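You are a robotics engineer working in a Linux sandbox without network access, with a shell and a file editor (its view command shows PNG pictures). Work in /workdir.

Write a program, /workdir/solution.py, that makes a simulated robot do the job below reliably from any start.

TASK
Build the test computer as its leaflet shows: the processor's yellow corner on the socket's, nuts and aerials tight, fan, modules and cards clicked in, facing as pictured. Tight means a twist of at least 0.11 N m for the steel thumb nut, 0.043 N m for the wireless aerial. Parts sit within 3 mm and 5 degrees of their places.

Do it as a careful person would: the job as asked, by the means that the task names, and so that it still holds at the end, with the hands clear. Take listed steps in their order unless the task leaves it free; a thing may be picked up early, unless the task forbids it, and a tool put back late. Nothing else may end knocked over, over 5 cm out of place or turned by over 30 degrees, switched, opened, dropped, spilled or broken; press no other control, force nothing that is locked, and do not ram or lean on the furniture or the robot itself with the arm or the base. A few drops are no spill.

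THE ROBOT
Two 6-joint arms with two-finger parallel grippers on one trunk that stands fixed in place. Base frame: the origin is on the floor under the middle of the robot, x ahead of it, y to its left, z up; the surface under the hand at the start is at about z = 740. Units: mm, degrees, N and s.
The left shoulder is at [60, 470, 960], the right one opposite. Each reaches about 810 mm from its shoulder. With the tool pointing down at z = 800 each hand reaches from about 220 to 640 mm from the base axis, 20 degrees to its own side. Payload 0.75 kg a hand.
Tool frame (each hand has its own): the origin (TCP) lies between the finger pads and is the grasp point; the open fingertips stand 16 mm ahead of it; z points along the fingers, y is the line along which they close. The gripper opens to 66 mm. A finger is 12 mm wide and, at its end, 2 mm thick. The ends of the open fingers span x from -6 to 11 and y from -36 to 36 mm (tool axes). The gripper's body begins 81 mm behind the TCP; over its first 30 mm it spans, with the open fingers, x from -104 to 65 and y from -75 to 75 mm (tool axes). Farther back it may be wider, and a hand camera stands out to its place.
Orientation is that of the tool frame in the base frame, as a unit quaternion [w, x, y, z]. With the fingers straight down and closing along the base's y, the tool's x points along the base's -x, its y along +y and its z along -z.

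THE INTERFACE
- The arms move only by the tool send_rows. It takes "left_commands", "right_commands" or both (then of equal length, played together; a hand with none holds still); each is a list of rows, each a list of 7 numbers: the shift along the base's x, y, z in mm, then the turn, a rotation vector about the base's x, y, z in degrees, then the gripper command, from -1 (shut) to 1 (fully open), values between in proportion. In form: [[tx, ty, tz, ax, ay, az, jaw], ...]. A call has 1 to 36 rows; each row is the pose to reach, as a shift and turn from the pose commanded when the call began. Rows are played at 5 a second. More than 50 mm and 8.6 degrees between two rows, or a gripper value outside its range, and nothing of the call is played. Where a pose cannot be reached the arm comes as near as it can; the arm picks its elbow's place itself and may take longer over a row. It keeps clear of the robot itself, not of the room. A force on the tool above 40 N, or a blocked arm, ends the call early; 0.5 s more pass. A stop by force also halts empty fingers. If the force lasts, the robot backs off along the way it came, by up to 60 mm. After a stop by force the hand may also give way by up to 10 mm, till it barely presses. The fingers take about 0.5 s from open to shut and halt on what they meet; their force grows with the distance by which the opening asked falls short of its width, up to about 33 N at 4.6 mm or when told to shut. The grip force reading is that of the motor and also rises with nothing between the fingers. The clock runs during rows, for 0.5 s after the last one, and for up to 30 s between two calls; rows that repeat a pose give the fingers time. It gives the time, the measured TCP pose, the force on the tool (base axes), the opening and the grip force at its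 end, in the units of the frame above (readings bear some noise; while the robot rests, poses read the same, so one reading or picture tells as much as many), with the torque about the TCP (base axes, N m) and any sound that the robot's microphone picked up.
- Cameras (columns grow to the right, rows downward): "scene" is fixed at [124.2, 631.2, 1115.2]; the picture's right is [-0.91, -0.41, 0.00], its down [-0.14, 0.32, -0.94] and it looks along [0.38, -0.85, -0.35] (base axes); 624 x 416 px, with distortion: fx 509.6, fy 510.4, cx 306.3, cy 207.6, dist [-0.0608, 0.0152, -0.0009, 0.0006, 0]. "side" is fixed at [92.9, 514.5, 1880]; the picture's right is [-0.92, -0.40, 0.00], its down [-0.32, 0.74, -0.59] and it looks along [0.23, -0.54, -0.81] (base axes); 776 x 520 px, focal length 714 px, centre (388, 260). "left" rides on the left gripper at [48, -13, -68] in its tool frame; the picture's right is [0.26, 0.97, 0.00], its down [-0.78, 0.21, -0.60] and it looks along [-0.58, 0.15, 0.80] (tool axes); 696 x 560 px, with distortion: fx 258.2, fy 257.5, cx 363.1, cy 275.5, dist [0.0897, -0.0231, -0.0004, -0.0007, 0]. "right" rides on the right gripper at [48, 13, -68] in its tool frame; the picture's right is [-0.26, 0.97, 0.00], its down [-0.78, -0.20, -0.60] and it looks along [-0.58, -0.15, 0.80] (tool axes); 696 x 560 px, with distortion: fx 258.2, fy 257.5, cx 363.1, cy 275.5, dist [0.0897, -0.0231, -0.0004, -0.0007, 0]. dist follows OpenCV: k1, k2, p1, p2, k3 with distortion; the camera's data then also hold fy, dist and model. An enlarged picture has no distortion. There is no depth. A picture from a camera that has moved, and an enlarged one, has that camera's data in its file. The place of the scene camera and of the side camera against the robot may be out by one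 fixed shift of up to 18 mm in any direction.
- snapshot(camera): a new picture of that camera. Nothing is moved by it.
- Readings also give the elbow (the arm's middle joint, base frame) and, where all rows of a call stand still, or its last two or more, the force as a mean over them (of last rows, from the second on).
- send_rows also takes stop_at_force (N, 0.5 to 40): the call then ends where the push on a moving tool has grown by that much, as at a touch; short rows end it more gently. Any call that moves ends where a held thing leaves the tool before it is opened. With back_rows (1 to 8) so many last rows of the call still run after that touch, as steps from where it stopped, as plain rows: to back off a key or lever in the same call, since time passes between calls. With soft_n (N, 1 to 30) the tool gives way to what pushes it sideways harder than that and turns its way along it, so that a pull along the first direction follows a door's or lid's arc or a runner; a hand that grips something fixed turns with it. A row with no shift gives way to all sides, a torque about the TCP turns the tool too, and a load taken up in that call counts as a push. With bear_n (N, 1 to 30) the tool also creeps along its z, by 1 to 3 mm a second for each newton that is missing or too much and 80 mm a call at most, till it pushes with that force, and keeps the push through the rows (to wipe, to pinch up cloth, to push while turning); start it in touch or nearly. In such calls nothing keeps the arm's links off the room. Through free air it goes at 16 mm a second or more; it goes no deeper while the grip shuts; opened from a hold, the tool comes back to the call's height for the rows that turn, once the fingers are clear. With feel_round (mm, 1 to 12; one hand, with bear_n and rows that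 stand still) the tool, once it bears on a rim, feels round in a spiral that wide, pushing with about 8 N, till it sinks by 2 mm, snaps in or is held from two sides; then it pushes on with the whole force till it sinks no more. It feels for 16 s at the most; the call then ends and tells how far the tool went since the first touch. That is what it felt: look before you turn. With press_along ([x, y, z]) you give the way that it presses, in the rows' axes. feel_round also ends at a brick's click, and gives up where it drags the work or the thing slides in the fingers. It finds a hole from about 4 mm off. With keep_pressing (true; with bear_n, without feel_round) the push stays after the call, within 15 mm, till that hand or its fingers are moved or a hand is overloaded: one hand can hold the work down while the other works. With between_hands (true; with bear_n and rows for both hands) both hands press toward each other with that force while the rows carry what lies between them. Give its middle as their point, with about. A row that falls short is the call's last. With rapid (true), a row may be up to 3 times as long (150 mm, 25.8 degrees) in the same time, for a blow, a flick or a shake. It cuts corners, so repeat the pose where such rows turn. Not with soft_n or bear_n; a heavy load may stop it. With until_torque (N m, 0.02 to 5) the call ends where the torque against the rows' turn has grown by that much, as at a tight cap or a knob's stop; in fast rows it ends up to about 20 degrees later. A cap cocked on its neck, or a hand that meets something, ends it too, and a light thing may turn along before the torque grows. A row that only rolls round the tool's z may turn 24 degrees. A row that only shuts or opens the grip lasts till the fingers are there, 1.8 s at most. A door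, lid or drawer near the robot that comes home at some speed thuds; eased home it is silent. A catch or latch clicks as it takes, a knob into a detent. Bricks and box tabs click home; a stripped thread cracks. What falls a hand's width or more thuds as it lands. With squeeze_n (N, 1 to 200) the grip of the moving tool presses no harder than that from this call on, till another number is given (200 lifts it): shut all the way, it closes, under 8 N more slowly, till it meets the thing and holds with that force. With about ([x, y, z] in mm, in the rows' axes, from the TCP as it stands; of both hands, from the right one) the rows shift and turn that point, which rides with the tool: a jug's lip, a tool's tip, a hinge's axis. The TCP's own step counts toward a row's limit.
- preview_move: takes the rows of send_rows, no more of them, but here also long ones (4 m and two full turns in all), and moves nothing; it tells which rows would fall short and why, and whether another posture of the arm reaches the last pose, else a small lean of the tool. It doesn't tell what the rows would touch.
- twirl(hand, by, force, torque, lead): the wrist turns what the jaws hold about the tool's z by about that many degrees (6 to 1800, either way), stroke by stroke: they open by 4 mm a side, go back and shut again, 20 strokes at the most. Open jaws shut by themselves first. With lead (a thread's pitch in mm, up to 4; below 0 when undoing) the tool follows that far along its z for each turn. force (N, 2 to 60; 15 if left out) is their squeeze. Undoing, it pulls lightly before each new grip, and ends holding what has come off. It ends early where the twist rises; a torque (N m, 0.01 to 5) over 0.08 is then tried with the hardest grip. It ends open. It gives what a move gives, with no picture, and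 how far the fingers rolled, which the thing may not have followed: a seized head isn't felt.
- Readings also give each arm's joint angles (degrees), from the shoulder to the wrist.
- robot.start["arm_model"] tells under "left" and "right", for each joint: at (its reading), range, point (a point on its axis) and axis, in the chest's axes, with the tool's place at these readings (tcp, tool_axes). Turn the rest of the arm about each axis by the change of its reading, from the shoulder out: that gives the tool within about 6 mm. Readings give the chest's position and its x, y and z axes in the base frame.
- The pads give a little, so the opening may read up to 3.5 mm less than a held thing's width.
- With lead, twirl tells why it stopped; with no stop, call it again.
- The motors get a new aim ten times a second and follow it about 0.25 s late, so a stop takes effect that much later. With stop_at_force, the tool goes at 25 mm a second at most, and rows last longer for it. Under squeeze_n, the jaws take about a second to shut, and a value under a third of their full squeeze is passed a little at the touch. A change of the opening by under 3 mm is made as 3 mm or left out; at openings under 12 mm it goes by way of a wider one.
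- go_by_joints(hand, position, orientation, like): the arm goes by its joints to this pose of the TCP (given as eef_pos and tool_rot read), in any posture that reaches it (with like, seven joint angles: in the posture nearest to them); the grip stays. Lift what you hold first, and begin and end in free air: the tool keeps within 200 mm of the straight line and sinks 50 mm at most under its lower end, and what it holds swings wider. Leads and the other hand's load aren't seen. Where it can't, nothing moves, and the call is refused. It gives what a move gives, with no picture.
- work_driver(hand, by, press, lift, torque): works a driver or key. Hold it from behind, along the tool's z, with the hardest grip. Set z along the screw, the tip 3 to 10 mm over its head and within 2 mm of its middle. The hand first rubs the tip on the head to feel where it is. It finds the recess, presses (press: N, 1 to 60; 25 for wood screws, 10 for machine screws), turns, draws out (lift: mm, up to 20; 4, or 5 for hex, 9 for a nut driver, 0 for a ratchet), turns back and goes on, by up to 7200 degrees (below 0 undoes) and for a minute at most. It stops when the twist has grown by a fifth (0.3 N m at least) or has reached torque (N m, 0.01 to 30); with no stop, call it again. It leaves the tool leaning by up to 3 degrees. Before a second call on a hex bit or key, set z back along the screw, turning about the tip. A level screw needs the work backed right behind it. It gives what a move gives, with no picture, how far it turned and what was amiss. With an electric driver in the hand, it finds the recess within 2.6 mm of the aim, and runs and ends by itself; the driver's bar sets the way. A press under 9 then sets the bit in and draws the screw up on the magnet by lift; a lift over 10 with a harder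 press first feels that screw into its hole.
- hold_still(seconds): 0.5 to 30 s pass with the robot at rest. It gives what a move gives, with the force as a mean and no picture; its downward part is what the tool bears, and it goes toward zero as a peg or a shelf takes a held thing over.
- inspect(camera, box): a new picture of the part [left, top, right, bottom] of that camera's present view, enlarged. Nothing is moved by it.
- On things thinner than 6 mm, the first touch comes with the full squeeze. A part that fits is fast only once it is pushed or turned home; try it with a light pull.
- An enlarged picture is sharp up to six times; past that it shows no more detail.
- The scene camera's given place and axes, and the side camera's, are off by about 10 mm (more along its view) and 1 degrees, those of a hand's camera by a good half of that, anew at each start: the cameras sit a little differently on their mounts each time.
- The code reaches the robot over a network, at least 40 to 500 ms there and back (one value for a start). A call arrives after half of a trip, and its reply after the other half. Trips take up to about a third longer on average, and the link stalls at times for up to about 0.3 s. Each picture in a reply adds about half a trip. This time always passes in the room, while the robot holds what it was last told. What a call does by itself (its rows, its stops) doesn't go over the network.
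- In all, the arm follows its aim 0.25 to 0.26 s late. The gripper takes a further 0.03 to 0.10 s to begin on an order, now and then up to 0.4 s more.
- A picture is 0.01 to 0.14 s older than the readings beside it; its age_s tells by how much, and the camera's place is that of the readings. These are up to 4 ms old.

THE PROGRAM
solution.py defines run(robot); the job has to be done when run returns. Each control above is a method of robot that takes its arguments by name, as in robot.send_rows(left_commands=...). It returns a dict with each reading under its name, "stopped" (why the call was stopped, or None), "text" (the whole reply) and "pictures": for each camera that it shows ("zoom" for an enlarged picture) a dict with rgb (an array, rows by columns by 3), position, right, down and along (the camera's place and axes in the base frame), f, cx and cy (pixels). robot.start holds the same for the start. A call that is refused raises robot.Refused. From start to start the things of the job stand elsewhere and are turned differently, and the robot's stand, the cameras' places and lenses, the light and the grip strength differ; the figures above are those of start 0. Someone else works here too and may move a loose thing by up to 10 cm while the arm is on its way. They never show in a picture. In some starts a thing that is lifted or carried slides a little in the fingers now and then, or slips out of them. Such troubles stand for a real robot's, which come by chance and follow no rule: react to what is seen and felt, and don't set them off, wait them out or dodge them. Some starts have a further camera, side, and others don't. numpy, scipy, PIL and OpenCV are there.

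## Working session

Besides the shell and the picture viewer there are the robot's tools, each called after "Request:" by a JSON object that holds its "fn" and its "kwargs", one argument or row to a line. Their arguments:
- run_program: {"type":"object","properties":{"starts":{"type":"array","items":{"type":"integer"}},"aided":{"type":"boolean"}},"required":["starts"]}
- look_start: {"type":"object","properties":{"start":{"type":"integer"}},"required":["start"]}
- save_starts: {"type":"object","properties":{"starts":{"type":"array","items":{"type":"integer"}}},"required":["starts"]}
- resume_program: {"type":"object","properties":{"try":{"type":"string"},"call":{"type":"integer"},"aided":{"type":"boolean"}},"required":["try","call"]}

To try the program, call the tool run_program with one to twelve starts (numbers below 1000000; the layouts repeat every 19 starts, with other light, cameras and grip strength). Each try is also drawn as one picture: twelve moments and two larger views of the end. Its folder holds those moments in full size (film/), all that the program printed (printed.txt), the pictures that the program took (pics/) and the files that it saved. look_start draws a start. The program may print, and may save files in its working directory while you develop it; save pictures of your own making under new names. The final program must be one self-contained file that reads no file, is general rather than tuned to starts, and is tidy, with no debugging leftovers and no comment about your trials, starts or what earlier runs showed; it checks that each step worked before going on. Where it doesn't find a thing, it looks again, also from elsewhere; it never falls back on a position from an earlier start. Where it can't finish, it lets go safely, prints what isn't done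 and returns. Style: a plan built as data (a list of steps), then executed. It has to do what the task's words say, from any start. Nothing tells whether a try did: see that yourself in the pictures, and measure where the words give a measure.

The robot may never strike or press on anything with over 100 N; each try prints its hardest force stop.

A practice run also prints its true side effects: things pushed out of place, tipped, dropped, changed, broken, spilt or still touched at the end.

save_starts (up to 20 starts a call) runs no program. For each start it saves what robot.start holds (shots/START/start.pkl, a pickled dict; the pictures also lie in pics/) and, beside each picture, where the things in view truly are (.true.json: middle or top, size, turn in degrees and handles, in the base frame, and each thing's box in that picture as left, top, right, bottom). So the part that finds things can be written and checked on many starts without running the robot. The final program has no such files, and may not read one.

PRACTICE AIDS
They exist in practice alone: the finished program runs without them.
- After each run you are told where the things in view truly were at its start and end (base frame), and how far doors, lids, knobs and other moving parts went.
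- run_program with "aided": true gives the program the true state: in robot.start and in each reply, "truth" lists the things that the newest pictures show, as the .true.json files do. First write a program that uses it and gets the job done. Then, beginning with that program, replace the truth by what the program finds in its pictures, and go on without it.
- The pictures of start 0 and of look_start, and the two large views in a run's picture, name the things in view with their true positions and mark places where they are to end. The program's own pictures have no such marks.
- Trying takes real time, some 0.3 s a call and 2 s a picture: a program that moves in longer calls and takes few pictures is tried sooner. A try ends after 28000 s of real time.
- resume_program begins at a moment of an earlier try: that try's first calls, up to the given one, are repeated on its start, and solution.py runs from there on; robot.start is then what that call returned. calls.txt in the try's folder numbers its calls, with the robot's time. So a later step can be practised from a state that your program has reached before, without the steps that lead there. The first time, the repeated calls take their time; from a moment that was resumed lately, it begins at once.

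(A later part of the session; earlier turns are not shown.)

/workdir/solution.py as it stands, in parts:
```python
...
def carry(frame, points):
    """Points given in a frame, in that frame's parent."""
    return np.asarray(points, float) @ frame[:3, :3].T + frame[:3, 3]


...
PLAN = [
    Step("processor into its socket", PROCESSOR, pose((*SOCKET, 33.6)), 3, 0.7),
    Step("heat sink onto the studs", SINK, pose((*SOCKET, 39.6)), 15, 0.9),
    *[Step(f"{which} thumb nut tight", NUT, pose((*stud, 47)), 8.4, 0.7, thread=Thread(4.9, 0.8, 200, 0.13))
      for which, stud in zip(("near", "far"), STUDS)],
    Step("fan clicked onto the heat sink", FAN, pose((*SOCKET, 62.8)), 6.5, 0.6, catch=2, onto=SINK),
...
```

Request:
{"fn": "run_program", "kwargs": {
  "starts": [103,85,87,88,90,91]
}}

```text
start 103: the program ran to its end; ended at 3088 s after 1573 calls; force stops 0; side effects: none; picture: runs/066_start103/film.png
truly, at the start (base frame, mm): processor middle [370.0, 180.0, 765.0], turned -90.0 degrees; copper heat sink middle [463.0, 358.0, 763.0], turned -45.0 degrees; steel thumb nut middle [344.0, 320.0, 759.0], turned -43.0 degrees; steel thumb nut middle [348.0, 128.0, 759.0], turned 18.0 degrees; cooler fan middle [599.0, 184.0, 759.0], turned -45.0 degrees; red memory stick middle [545.0, -205.0, 773.0], turned -90.0 degrees; red memory stick middle [546.0, -250.0, 773.0], turned -90.0 degrees; yellow power module middle [683.0, -283.0, 747.0], turned -36.0 degrees; orange drive module middle [500.0, -315.0, 778.0], turned -90.0 degrees; graphics card middle [456.0, -292.0, 778.0], turned 91.0 degrees; blue sound card middle [365.0, -272.0, 780.0], turned -90.0 degrees; wireless aerial middle [590.0, 300.0, 803.0], turned -90.0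 degrees; wireless aerial middle [535.0, 245.0, 803.0], turned -90.0 degrees; test bench mainboard middle [490.0, -20.0, 774.0], turned -90.0 degrees; computer parts board middle [475.0, -20.0, 751.0], turned -90.0 degrees
truly, at the end (base frame, mm): processor middle [521.0, 19.0, 776.0], turned -90.0 degrees; copper heat sink middle [520.0, 19.0, 794.0], turned -90.0 degrees; steel thumb nut middle [581.0, 19.0, 794.0], turned 122.0 degrees; steel thumb nut middle [461.0, 19.0, 794.0], turned -8.0 degrees; cooler fan middle [520.0, 19.0, 810.0], turned 0.0 degrees; red memory stick middle [520.0, 87.0, 790.0], turned 90.0 degrees; red memory stick middle [521.0, -49.0, 790.0], turned -90.0 degrees; yellow power module middle [553.0, -101.0, 792.0], turned 90.0 degrees; orange drive module middle [481.0, -101.0, 795.0], turned 90.0 degrees; graphics card middle [427.0, 32.0, 804.0], turned -90.0 degrees; blue sound card middle [385.0, 57.0, 797.0], turned -90.0 degrees; wireless aerial middle [400.0, -145.0, 833.0], turned -180.0 degrees; wireless aerial middle [570.0, -145.0, 833.0], turned -165.0 degrees

start 85: the program ran to its end; ended at 3070 s after 1402 calls; force stops 1, the hardest at 42 N; side effects: none; picture: runs/066_start85/film.png
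truly, at the start (base frame, mm): processor middle [320.0, 280.0, 765.0], turned -90.0 degrees; copper heat sink middle [419.0, 459.0, 763.0], turned -14.0 degrees; steel thumb nut middle [258.0, 341.0, 747.0], turned -152.0 degrees; steel thumb nut middle [606.0, 293.0, 748.0], turned 167.0 degrees; cooler fan middle [558.0, 489.0, 747.0], turned -113.0 degrees; red memory stick middle [495.0, -105.0, 773.0], turned -90.0 degrees; red memory stick middle [495.0, -150.0, 773.0], turned -90.0 degrees; yellow power module middle [596.0, -202.0, 747.0], turned -1.0 degrees; orange drive module middle [450.0, -215.0, 778.0], turned -90.0 degrees; graphics card middle [563.0, -297.0, 755.0], turned -165.0 degrees; blue sound card middle [315.0, -172.0, 780.0], turned -90.0 degrees; wireless aerial middle [540.0, 400.0, 803.0], turned -90.0 degrees; wireless aerial middle [485.0, 345.0, 803.0], turned -90.0 degrees; test bench mainboard middle [440.0, 80.0, 774.0], turned -90.0 degrees; computer parts board middle [425.0, 80.0, 751.0], turned -90.0 degrees; test computer leaflet middle [743.0, 85.0, 873.0], turned -94.0 degrees
truly, at the end (base frame, mm): processor middle [475.0, 117.0, 776.0], turned -90.0 degrees; copper heat sink middle [474.0, 117.0, 794.0], turned 89.0 degrees; steel thumb nut middle [534.0, 118.0, 794.0], turned 173.0 degrees; steel thumb nut middle [414.0, 118.0, 794.0], turned 134.0 degrees; cooler fan middle [474.0, 117.0, 810.0], turned -91.0 degrees; red memory stick middle [474.0, 186.0, 790.0], turned 90.0 degrees; red memory stick middle [474.0, 50.0, 790.0], turned 90.0 degrees; yellow power module middle [505.0, -2.0, 792.0], turned -90.0 degrees; orange drive module middle [434.0, -2.0, 795.0], turned -90.0 degrees; graphics card middle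 [380.0, 131.0, 804.0], turned -90.0 degrees; blue sound card middle [339.0, 155.0, 797.0], turned -90.0 degrees; wireless aerial middle [353.0, -46.0, 833.0], turned -44.0 degrees; wireless aerial middle [523.0, -46.0, 833.0], turned 164.0 degrees
right memory stick clicked in: the right arm was stopped in row 4 (right hand): the force on the tool passed its limit at 42 N (the readings are from after the stop); the commanded pose is now the measured one

start 87: the program ran to its end; ended at 3057 s after 1678 calls; force stops 2, the hardest at 44 N; side effects: none; picture: runs/066_start87/film.png
truly, at the start (base frame, mm): processor middle [370.0, 130.0, 765.0], turned -90.0 degrees; copper heat sink middle [515.0, 130.0, 767.0], turned -93.0 degrees; steel thumb nut middle [587.0, 288.0, 748.0], turned -154.0 degrees; steel thumb nut middle [309.0, 199.0, 748.0], turned -167.0 degrees; cooler fan middle [502.0, 306.0, 754.0], turned 28.0 degrees; red memory stick middle [545.0, -255.0, 773.0], turned -90.0 degrees; red memory stick middle [545.0, -300.0, 773.0], turned -90.0 degrees; yellow power module middle [307.0, -362.0, 754.0], turned 180.0 degrees; orange drive module middle [500.0, -365.0, 778.0], turned -90.0 degrees; graphics card middle [662.0, -328.0, 778.0], turned -7.0 degrees; blue sound card middle [365.0, -322.0, 780.0], turned -90.0 degrees; wireless aerial middle [590.0, 250.0, 803.0], turned -90.0 degrees; wireless aerial middle [535.0, 195.0, 803.0], turned -90.0 degrees; test bench mainboard middle [490.0, -70.0, 774.0], turned -90.0 degrees; computer parts board middle [475.0, -70.0, 751.0], turned -90.0 degrees
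truly, at the end (base frame, mm): processor middle [526.0, -34.0, 776.0], turned -90.0 degrees; copper heat sink middle [525.0, -34.0, 794.0], turned -90.0 degrees; steel thumb nut middle [585.0, -34.0, 794.0], turned -154.0 degrees; steel thumb nut middle [465.0, -33.0, 794.0], turned -127.0 degrees; cooler fan middle [525.0, -34.0, 810.0], turned 178.0 degrees; red memory stick middle [525.0, 34.0, 790.0], turned -90.0 degrees; red memory stick middle [525.0, -102.0, 790.0], turned -90.0 degrees; yellow power module middle [557.0, -154.0, 792.0], turned -90.0 degrees; orange drive module middle [485.0, -153.0, 795.0], turned -90.0 degrees; graphics card middle [431.0, -20.0, 804.0], turned -90.0 degrees; blue sound card middle [390.0, 4.0, 797.0], turned -90.0 degrees; wireless aerial middle [404.0, -197.0, 833.0], turned -175.0 degrees; wireless aerial middle [574.0, -198.0, 833.0], turned 148.0 degrees
fan clicked onto the heat sink: the left arm was stopped in row 5 (left hand): the held thing left the tool; the commanded pose is now the measured one
fan clicked onto the heat sink: the fan has slipped from the left hand
fan clicked onto the heat sink: the left arm was stopped in row 3 (left hand): the force on the tool passed its limit at 44 N (the readings are from after the stop); the commanded pose is now the measured one
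fan clicked onto the heat sink: the left arm was stopped in row 4 (left hand): the force on the tool passed its limit at 44 N (the readings are from after the stop); the commanded pose is now the measured one
graphics card clicked in: no free way for the right arm
graphics card clicked in: no free way for the right arm

start 88: the program ran to its end; ended at 2409 s after 1250 calls; force stops 0; side effects: none; picture: runs/066_start88/film.png
truly, at the start (base frame, mm): processor middle [370.0, 230.0, 765.0], turned -90.0 degrees; copper heat sink middle [383.0, 416.0, 763.0], turned -17.0 degrees; steel thumb nut middle [307.0, 172.0, 748.0], turned -39.0 degrees; steel thumb nut middle [517.0, 261.0, 760.0], turned 82.0 degrees; cooler fan middle [609.0, 413.0, 747.0], turned -150.0 degrees; red memory stick middle [545.0, -155.0, 773.0], turned -90.0 degrees; red memory stick middle [545.0, -200.0, 773.0], turned -90.0 degrees; yellow power module middle [686.0, -241.0, 747.0], turned -80.0 degrees; orange drive module middle [500.0, -265.0, 778.0], turned -90.0 degrees; graphics card middle [322.0, -222.0, 761.0], turned 92.0 degrees; blue sound card middle [365.0, -222.0, 780.0], turned -90.0 degrees; wireless aerial middle [590.0, 350.0, 803.0], turned -90.0 degrees; wireless aerial middle [535.0, 295.0, 803.0], turned -90.0 degrees; computer parts board middle [475.0, 30.0, 751.0], turned -90.0 degrees; test bench mainboard middle [490.0, 30.0, 774.0], turned -90.0 degrees
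truly, at the end (base frame, mm): processor middle [523.0, 72.0, 776.0], turned -89.0 degrees; copper heat sink middle [524.0, 72.0, 794.0], turned -89.0 degrees; steel thumb nut middle [583.0, 74.0, 794.0], turned 106.0 degrees; steel thumb nut middle [463.0, 71.0, 794.0], turned 124.0 degrees; cooler fan middle [524.0, 72.0, 810.0], turned -89.0 degrees; red memory stick middle [521.0, 141.0, 790.0], turned 92.0 degrees; red memory stick middle [525.0, 5.0, 790.0], turned -89.0 degrees; yellow power module middle [557.0, -46.0, 792.0], turned 92.0 degrees; orange drive module middle [486.0, -48.0, 795.0], turned 91.0 degrees; graphics card middle [429.0, 84.0, 804.0], turned -89.0 degrees; blue sound card middle [386.0, 107.0, 797.0], turned -89.0 degrees; wireless aerial middle [406.0, -94.0, 833.0], turned -86.0 degrees; wireless aerial middle [576.0, -90.0, 833.0], turned 161.0 degrees

start 90: the program ran to its end; ended at 3071 s after 1455 calls; force stops 1, the hardest at 45 N; side effects: none; picture: runs/066_start90/film.png
truly, at the start (base frame, mm): processor middle [370.0, 130.0, 765.0], turned -90.0 degrees; copper heat sink middle [318.0, 249.0, 766.0], turned -18.0 degrees; steel thumb nut middle [402.0, 266.0, 760.0], turned 67.0 degrees; steel thumb nut middle [513.0, 304.0, 748.0], turned 77.0 degrees; cooler fan middle [462.0, 161.0, 759.0], turned -84.0 degrees; red memory stick middle [545.0, -255.0, 773.0], turned -90.0 degrees; red memory stick middle [545.0, -300.0, 773.0], turned -90.0 degrees; yellow power module middle [676.0, -338.0, 747.0], turned 54.0 degrees; orange drive module middle [500.0, -365.0, 778.0], turned -90.0 degrees; graphics card middle [425.0, -322.0, 787.0], turned -90.0 degrees; blue sound card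 middle [365.0, -322.0, 780.0], turned -90.0 degrees; wireless aerial middle [590.0, 250.0, 803.0], turned -90.0 degrees; wireless aerial middle [535.0, 195.0, 803.0], turned -90.0 degrees; test bench mainboard middle [490.0, -70.0, 774.0], turned -90.0 degrees; computer parts board middle [475.0, -70.0, 751.0], turned -90.0 degrees
truly, at the end (base frame, mm): processor middle [523.0, -31.0, 776.0], turned -90.0 degrees; copper heat sink middle [523.0, -31.0, 794.0], turned 90.0 degrees; steel thumb nut middle [463.0, -30.0, 794.0], turned 100.0 degrees; steel thumb nut middle [583.0, -31.0, 794.0], turned 164.0 degrees; cooler fan middle [523.0, -31.0, 810.0], turned 89.0 degrees; red memory stick middle [523.0, 38.0, 790.0], turned 90.0 degrees; red memory stick middle [522.0, -98.0, 790.0], turned -90.0 degrees; yellow power module middle [554.0, -150.0, 792.0], turned -90.0 degrees; orange drive module middle [482.0, -150.0, 795.0], turned 90.0 degrees; graphics card middle [429.0, -17.0, 804.0], turned -90.0 degrees; blue sound card middle [387.0, 8.0, 797.0], turned -90.0 degrees; wireless aerial middle [401.0, -194.0, 833.0], turned -86.0 degrees; wireless aerial middle [571.0, -195.0, 833.0], turned 168.0 degrees
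fan clicked onto the heat sink: the left arm was stopped in row 3 (left hand): the force on the tool passed its limit at 45 N (the readings are from after the stop); the commanded pose is now the measured one

start 91: the program ran to its end; ended at 2687 s after 1369 calls; force stops 0; side effects: none; picture: runs/066_start91/film.png
truly, at the start (base frame, mm): processor middle [320.0, 180.0, 765.0], turned -90.0 degrees; copper heat sink middle [365.0, 275.0, 767.0], turned -90.0 degrees; steel thumb nut middle [322.0, 337.0, 748.0], turned -21.0 degrees; steel thumb nut middle [608.0, 271.0, 748.0], turned -151.0 degrees; cooler fan middle [542.0, 370.0, 747.0], turned -72.0 degrees; red memory stick middle [495.0, -205.0, 773.0], turned -90.0 degrees; red memory stick middle [496.0, -250.0, 773.0], turned -90.0 degrees; yellow power module middle [581.0, -360.0, 757.0], turned 0.0 degrees; orange drive module middle [486.0, -290.0, 756.0], turned 178.0 degrees; graphics card middle [402.0, -271.0, 770.0], turned -70.0 degrees; blue sound card middle [315.0, -272.0, 780.0], turned -90.0 degrees; wireless aerial middle [540.0, 300.0, 803.0], turned -90.0 degrees; wireless aerial middle [485.0, 245.0, 803.0], turned -90.0 degrees; test bench mainboard middle [440.0, -20.0, 774.0], turned -90.0 degrees; computer parts board middle [425.0, -20.0, 751.0], turned -90.0 degrees
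truly, at the end (base frame, mm): processor middle [476.0, 16.0, 776.0], turned -90.0 degrees; copper heat sink middle [476.0, 15.0, 794.0], turned -90.0 degrees; steel thumb nut middle [536.0, 16.0, 794.0], turned 34.0 degrees; steel thumb nut middle [416.0, 16.0, 794.0], turned 102.0 degrees; cooler fan middle [476.0, 15.0, 810.0], turned -91.0 degrees; red memory stick middle [476.0, 84.0, 790.0], turned 90.0 degrees; red memory stick middle [475.0, -52.0, 790.0], turned -91.0 degrees; yellow power module middle [507.0, -104.0, 792.0], turned -91.0 degrees; orange drive module middle [435.0, -104.0, 795.0], turned -90.0 degrees; graphics card middle [382.0, 30.0, 804.0], turned -90.0 degrees; blue sound card middle [340.0, 54.0, 797.0], turned -90.0 degrees; wireless aerial middle [354.0, -147.0, 833.0], turned -89.0 degrees; wireless aerial middle [524.0, -148.0, 833.0], turned 136.0 degrees
fan clicked onto the heat sink: the fan is not where it was
```

```bash
cd /workdir; cmp solution.py clean_4.py && echo same; ls runs | grep -E "start(96|97|127|99)$"; head -8 solution.py
```

```text
same
"""Builds the test computer with two arms and the cameras on their hands.

The job is the list PLAN near the end. Both hands first look round: the small components on the mainboard tell where
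it lies and how the arms' readings err, and shapes fitted to the pictures tell where the parts are. For each step the
part is then looked at anew, taken by a grip that suits its place (by way of the table or the other hand if need be),
measured in the hand, set in, clicked in or turned tight, and checked. After a setback the step begins again from what
the cameras show. Units are mm, degrees, N and N m.
"""
```

Request:
{"fn": "run_program", "kwargs": {
  "starts": [96,97,127,99]
}}

```text
start 96: the program ran to its end; ended at 2809 s after 1400 calls; force stops 0; side effects: none; picture: runs/067_start96/film.png
truly, at the start (base frame, mm): processor middle [370.0, 130.0, 765.0], turned -90.0 degrees; copper heat sink middle [359.0, 307.0, 763.0], turned 160.0 degrees; steel thumb nut middle [330.0, -96.0, 759.0], turned -52.0 degrees; steel thumb nut middle [408.0, 298.0, 747.0], turned 55.0 degrees; cooler fan middle [598.0, 161.0, 759.0], turned 136.0 degrees; red memory stick middle [545.0, -255.0, 773.0], turned -90.0 degrees; red memory stick middle [545.0, -300.0, 773.0], turned -90.0 degrees; yellow power module middle [661.0, -339.0, 747.0], turned -136.0 degrees; orange drive module middle [500.0, -365.0, 778.0], turned -90.0 degrees; graphics card middle [425.0, -322.0, 787.0], turned -90.0 degrees; blue sound card middle [365.0, -322.0, 780.0], turned -90.0 degrees; wireless aerial middle [590.0, 250.0, 803.0], turned -90.0 degrees; wireless aerial middle [535.0, 195.0, 803.0], turned -90.0 degrees; test bench mainboard middle [490.0, -70.0, 774.0], turned -90.0 degrees; computer parts board middle [475.0, -70.0, 751.0], turned -90.0 degrees
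truly, at the end (base frame, mm): processor middle [521.0, -34.0, 776.0], turned -90.0 degrees; copper heat sink middle [521.0, -34.0, 794.0], turned -90.0 degrees; steel thumb nut middle [461.0, -34.0, 794.0], turned 65.0 degrees; steel thumb nut middle [581.0, -34.0, 794.0], turned -95.0 degrees; cooler fan middle [521.0, -34.0, 810.0], turned 89.0 degrees; red memory stick middle [521.0, 34.0, 790.0], turned 90.0 degrees; red memory stick middle [521.0, -102.0, 790.0], turned -90.0 degrees; yellow power module middle [553.0, -154.0, 792.0], turned -90.0 degrees; orange drive module middle [481.0, -154.0, 795.0], turned -90.0 degrees; graphics card middle [427.0, -22.0, 804.0], turned -90.0 degrees; blue sound card middle [385.0, 3.0, 797.0], turned -90.0 degrees; wireless aerial middle [401.0, -198.0, 833.0], turned -102.0 degrees; wireless aerial middle [571.0, -198.0, 833.0], turned 82.0 degrees

start 97: the program ran to its end; ended at 2449 s after 1260 calls; force stops 0; side effects: none; picture: runs/067_start97/film.png
truly, at the start (base frame, mm): processor middle [320.0, 180.0, 765.0], turned -90.0 degrees; copper heat sink middle [325.0, 349.0, 764.0], turned -145.0 degrees; steel thumb nut middle [432.0, 344.0, 748.0], turned 146.0 degrees; steel thumb nut middle [412.0, 167.0, 759.0], turned 53.0 degrees; cooler fan middle [510.0, 378.0, 747.0], turned -84.0 degrees; red memory stick middle [495.0, -205.0, 773.0], turned -90.0 degrees; red memory stick middle [495.0, -250.0, 773.0], turned -90.0 degrees; yellow power module middle [616.0, -271.0, 747.0], turned -95.0 degrees; orange drive module middle [450.0, -315.0, 778.0], turned -90.0 degrees; graphics card middle [385.0, -296.0, 770.0], turned -84.0 degrees; blue sound card middle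 [315.0, -272.0, 780.0], turned -90.0 degrees; wireless aerial middle [540.0, 300.0, 803.0], turned -90.0 degrees; wireless aerial middle [485.0, 245.0, 803.0], turned -90.0 degrees; test bench mainboard middle [440.0, -20.0, 774.0], turned -90.0 degrees; computer parts board middle [425.0, -20.0, 751.0], turned -90.0 degrees
truly, at the end (base frame, mm): processor middle [475.0, 18.0, 776.0], turned -90.0 degrees; copper heat sink middle [475.0, 17.0, 794.0], turned 90.0 degrees; steel thumb nut middle [535.0, 18.0, 794.0], turned -107.0 degrees; steel thumb nut middle [415.0, 18.0, 794.0], turned 84.0 degrees; cooler fan middle [475.0, 17.0, 810.0], turned -90.0 degrees; red memory stick middle [474.0, 86.0, 790.0], turned 90.0 degrees; red memory stick middle [475.0, -50.0, 790.0], turned 90.0 degrees; yellow power module middle [507.0, -102.0, 792.0], turned 90.0 degrees; orange drive module middle [435.0, -102.0, 795.0], turned -90.0 degrees; graphics card middle [381.0, 31.0, 804.0], turned -90.0 degrees; blue sound card middle [339.0, 55.0, 797.0], turned -90.0 degrees; wireless aerial middle [355.0, -147.0, 833.0], turned -95.0 degrees; wireless aerial middle [525.0, -146.0, 833.0], turned -62.0 degrees
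near thumb nut tight: the thumb nut is not where it was

start 127: the program ran to its end; ended at 3525 s after 1845 calls; force stops 0; side effects: none; picture: runs/067_start127/film.png
truly, at the start (base frame, mm): processor middle [420.0, 130.0, 765.0], turned -90.0 degrees; copper heat sink middle [423.0, 282.0, 766.0], turned 155.0 degrees; steel thumb nut middle [623.0, 170.0, 760.0], turned 177.0 degrees; steel thumb nut middle [652.0, 333.0, 748.0], turned 85.0 degrees; cooler fan middle [354.0, 6.0, 755.0], turned -100.0 degrees; red memory stick middle [595.0, -255.0, 773.0], turned -90.0 degrees; red memory stick middle [595.0, -300.0, 773.0], turned -90.0 degrees; yellow power module middle [387.0, -386.0, 759.0], turned -174.0 degrees; orange drive module middle [550.0, -365.0, 778.0], turned -90.0 degrees; graphics card middle [475.0, -322.0, 787.0], turned -90.0 degrees; blue sound card middle [415.0, -322.0, 780.0], turned -90.0 degrees; wireless aerial middle [640.0, 250.0, 803.0], turned -90.0 degrees; wireless aerial middle [585.0, 195.0, 803.0], turned -90.0 degrees; test bench mainboard middle [540.0, -70.0, 774.0], turned -90.0 degrees; computer parts board middle [525.0, -70.0, 751.0], turned -90.0 degrees
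truly, at the end (base frame, mm): processor middle [570.0, -36.0, 776.0], turned -90.0 degrees; copper heat sink middle [569.0, -36.0, 794.0], turned -90.0 degrees; steel thumb nut middle [509.0, -35.0, 794.0], turned -110.0 degrees; steel thumb nut middle [629.0, -36.0, 794.0], turned -68.0 degrees; cooler fan middle [569.0, -36.0, 810.0], turned 89.0 degrees; red memory stick middle [569.0, 32.0, 790.0], turned 90.0 degrees; red memory stick middle [569.0, -104.0, 790.0], turned -90.0 degrees; yellow power module middle [600.0, -156.0, 792.0], turned -90.0 degrees; orange drive module middle [528.0, -155.0, 795.0], turned -90.0 degrees; graphics card middle [475.0, -23.0, 804.0], turned -90.0 degrees; blue sound card middle [434.0, 3.0, 797.0], turned -90.0 degrees; wireless aerial middle [447.0, -199.0, 833.0], turned -127.0 degrees; wireless aerial middle [617.0, -200.0, 833.0], turned 75.0 degrees

start 99: the program ran to its end; ended at 3292 s after 1597 calls; force stops 0; side effects: none; picture: runs/067_start99/film.png
truly, at the start (base frame, mm): processor middle [320.0, 180.0, 765.0], turned -90.0 degrees; copper heat sink middle [426.0, 359.0, 761.0], turned 73.0 degrees; steel thumb nut middle [238.0, 145.0, 747.0], turned -95.0 degrees; steel thumb nut middle [564.0, 230.0, 759.0], turned 84.0 degrees; cooler fan middle [400.0, 180.0, 759.0], turned -90.0 degrees; red memory stick middle [495.0, -205.0, 773.0], turned -90.0 degrees; red memory stick middle [495.0, -232.0, 761.0], turned 90.0 degrees; yellow power module middle [541.0, -377.0, 756.0], turned -90.0 degrees; orange drive module middle [450.0, -315.0, 778.0], turned -90.0 degrees; graphics card middle [569.0, -261.0, 770.0], turned -166.0 degrees; blue sound card middle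 [315.0, -272.0, 780.0], turned -90.0 degrees; wireless aerial middle [540.0, 300.0, 803.0], turned -90.0 degrees; wireless aerial middle [485.0, 245.0, 803.0], turned -90.0 degrees; test bench mainboard middle [440.0, -20.0, 774.0], turned -90.0 degrees; computer parts board middle [425.0, -20.0, 751.0], turned -90.0 degrees
truly, at the end (base frame, mm): processor middle [472.0, 17.0, 776.0], turned -88.0 degrees; copper heat sink middle [471.0, 17.0, 794.0], turned -89.0 degrees; steel thumb nut middle [412.0, 15.0, 794.0], turned -127.0 degrees; steel thumb nut middle [532.0, 19.0, 794.0], turned 11.0 degrees; cooler fan middle [471.0, 17.0, 810.0], turned 91.0 degrees; red memory stick middle [469.0, 85.0, 790.0], turned -88.0 degrees; red memory stick middle [474.0, -51.0, 790.0], turned -88.0 degrees; yellow power module middle [507.0, -102.0, 792.0], turned -88.0 degrees; orange drive module middle [436.0, -104.0, 795.0], turned 92.0 degrees; graphics card middle [378.0, 27.0, 804.0], turned -88.0 degrees; blue sound card middle [335.0, 50.0, 797.0], turned -88.0 degrees; wireless aerial middle [356.0, -151.0, 833.0], turned -85.0 degrees; wireless aerial middle [526.0, -145.0, 833.0], turned -56.0 degrees
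left memory stick clicked in: the right arm was stopped in row 1 (right hand): the held thing left the tool; the commanded pose is now the measured one
left memory stick clicked in: the memory stick has slipped from the right hand
```

```bash
cd /workdir; for d in runs/066_* runs/067_*; do cmp -s solution.py $d/solution.py && echo -n "same "; done; echo; cat > t_.py <<'EOF'
from ck import *
# true end middles: processor, sink, near nut, far nut, fan, left RAM, right RAM, orange, yellow, graphics, sound, far aerial, near aerial
T={103:"521 19 520 19 461 19 581 19 520 19 520 87 521 -49 481 -101 553 -101 427 32 385 57 570 -145 400 -145",
85:"475 117 474 117 414 118 534 118 474 117 474 186 474 50 434 -2 505 -2 380 131 339 155 523 -46 353 -46",
87:"526 -34 525 -34 465 -33 585 -34 525 -34 525 34 525 -102 485 -153 557 -154 431 -20 390 4 574 -198 404 -197",
88:"523 72 524 72 463 71 583 74 524 72 521 141 525 5 486 -48 557 -46 429 84 386 107 576 -90 406 -94",
90:"523 -31 523 -31 463 -30 583 -31 523 -31 523 38 522 -98 482 -150 554 -150 429 -17 387 8 571 -195 401 -194",
91:"476 16 476 15 416 16 536 16 476 15 476 84 475 -52 435 -104 507 -104 382 30 340 54 524 -148 354 -147",
96:"521 -34 521 -34 461 -34 581 -34 521 -34 521 34 521 -102 481 -154 553 -154 427 -22 385 3 571 -198 401 -198",
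97:"475 18 475 17 415 18 535 18 475 17 474 86 475 -50 435 -102 507 -102 381 31 339 55 525 -146 355 -147",
127:"570 -36 569 -36 509 -35 629 -36 569 -36 569 32 569 -104 528 -155 600 -156 475 -23 434 3 617 -200 447 -199",
99:"472 17 471 17 412 15 532 19 471 17 469 85 474 -51 436 -104 507 -102 378 27 335 50 526 -145 356 -151"}
B={103:(490,-20),85:(440,80),87:(490,-70),88:(490,30),90:(490,-70),91:(440,-20),96:(490,-70),97:(440,-20),127:(540,-70),99:(440,-20)}
P=np.array([carry(s.place,s.kind.shape.middle)[:2] for s in PLAN]);p=P[:,0]+1j*P[:,1]
for k,t in T.items():
    q=np.array(t.split(),float).reshape(-1,2);q=q[:,0]+1j*q[:,1]
    r=((q-q.mean())*np.conj(p-p.mean())).sum();r/=abs(r);e=np.abs(q-q.mean()-r*(p-p.mean()))
    o=q.mean()-r*p.mean()-complex(*B[k])
    print(k,'worst miss',e.max().round(1),PLAN[e.argmax()].title,'| board turn',np.degrees(np.angle(r)).round(1),'shift',np.round(o.real,1),np.round(o.imag,1))
EOF
./py t_.py
```

```text
same same same same same same same same same same 
103 worst miss 0.7 heat sink onto the studs | board turn 0.1 shift -5.2 2.0
85 worst miss 1.2 sound card clicked in | board turn -0.1 shift -1.9 0.7
87 worst miss 0.9 sound card clicked in | board turn -0.2 shift -0.8 -0.7
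88 worst miss 1.0 yellow module clicked in | board turn 1.3 shift -2.0 4.8
90 worst miss 0.7 yellow module clicked in | board turn -0.3 shift -3.3 2.7
91 worst miss 0.9 heat sink onto the studs | board turn -0.3 shift -0.3 -0.9
96 worst miss 0.7 far aerial tight | board turn 0.2 shift -4.8 -1.2
97 worst miss 0.8 heat sink onto the studs | board turn 0.2 shift -0.9 0.6
127 worst miss 0.9 processor into its socket | board turn -0.4 shift -7.1 -2.6
99 worst miss 0.7 graphics card clicked in | board turn 1.9 shift -3.1 -1.2
```

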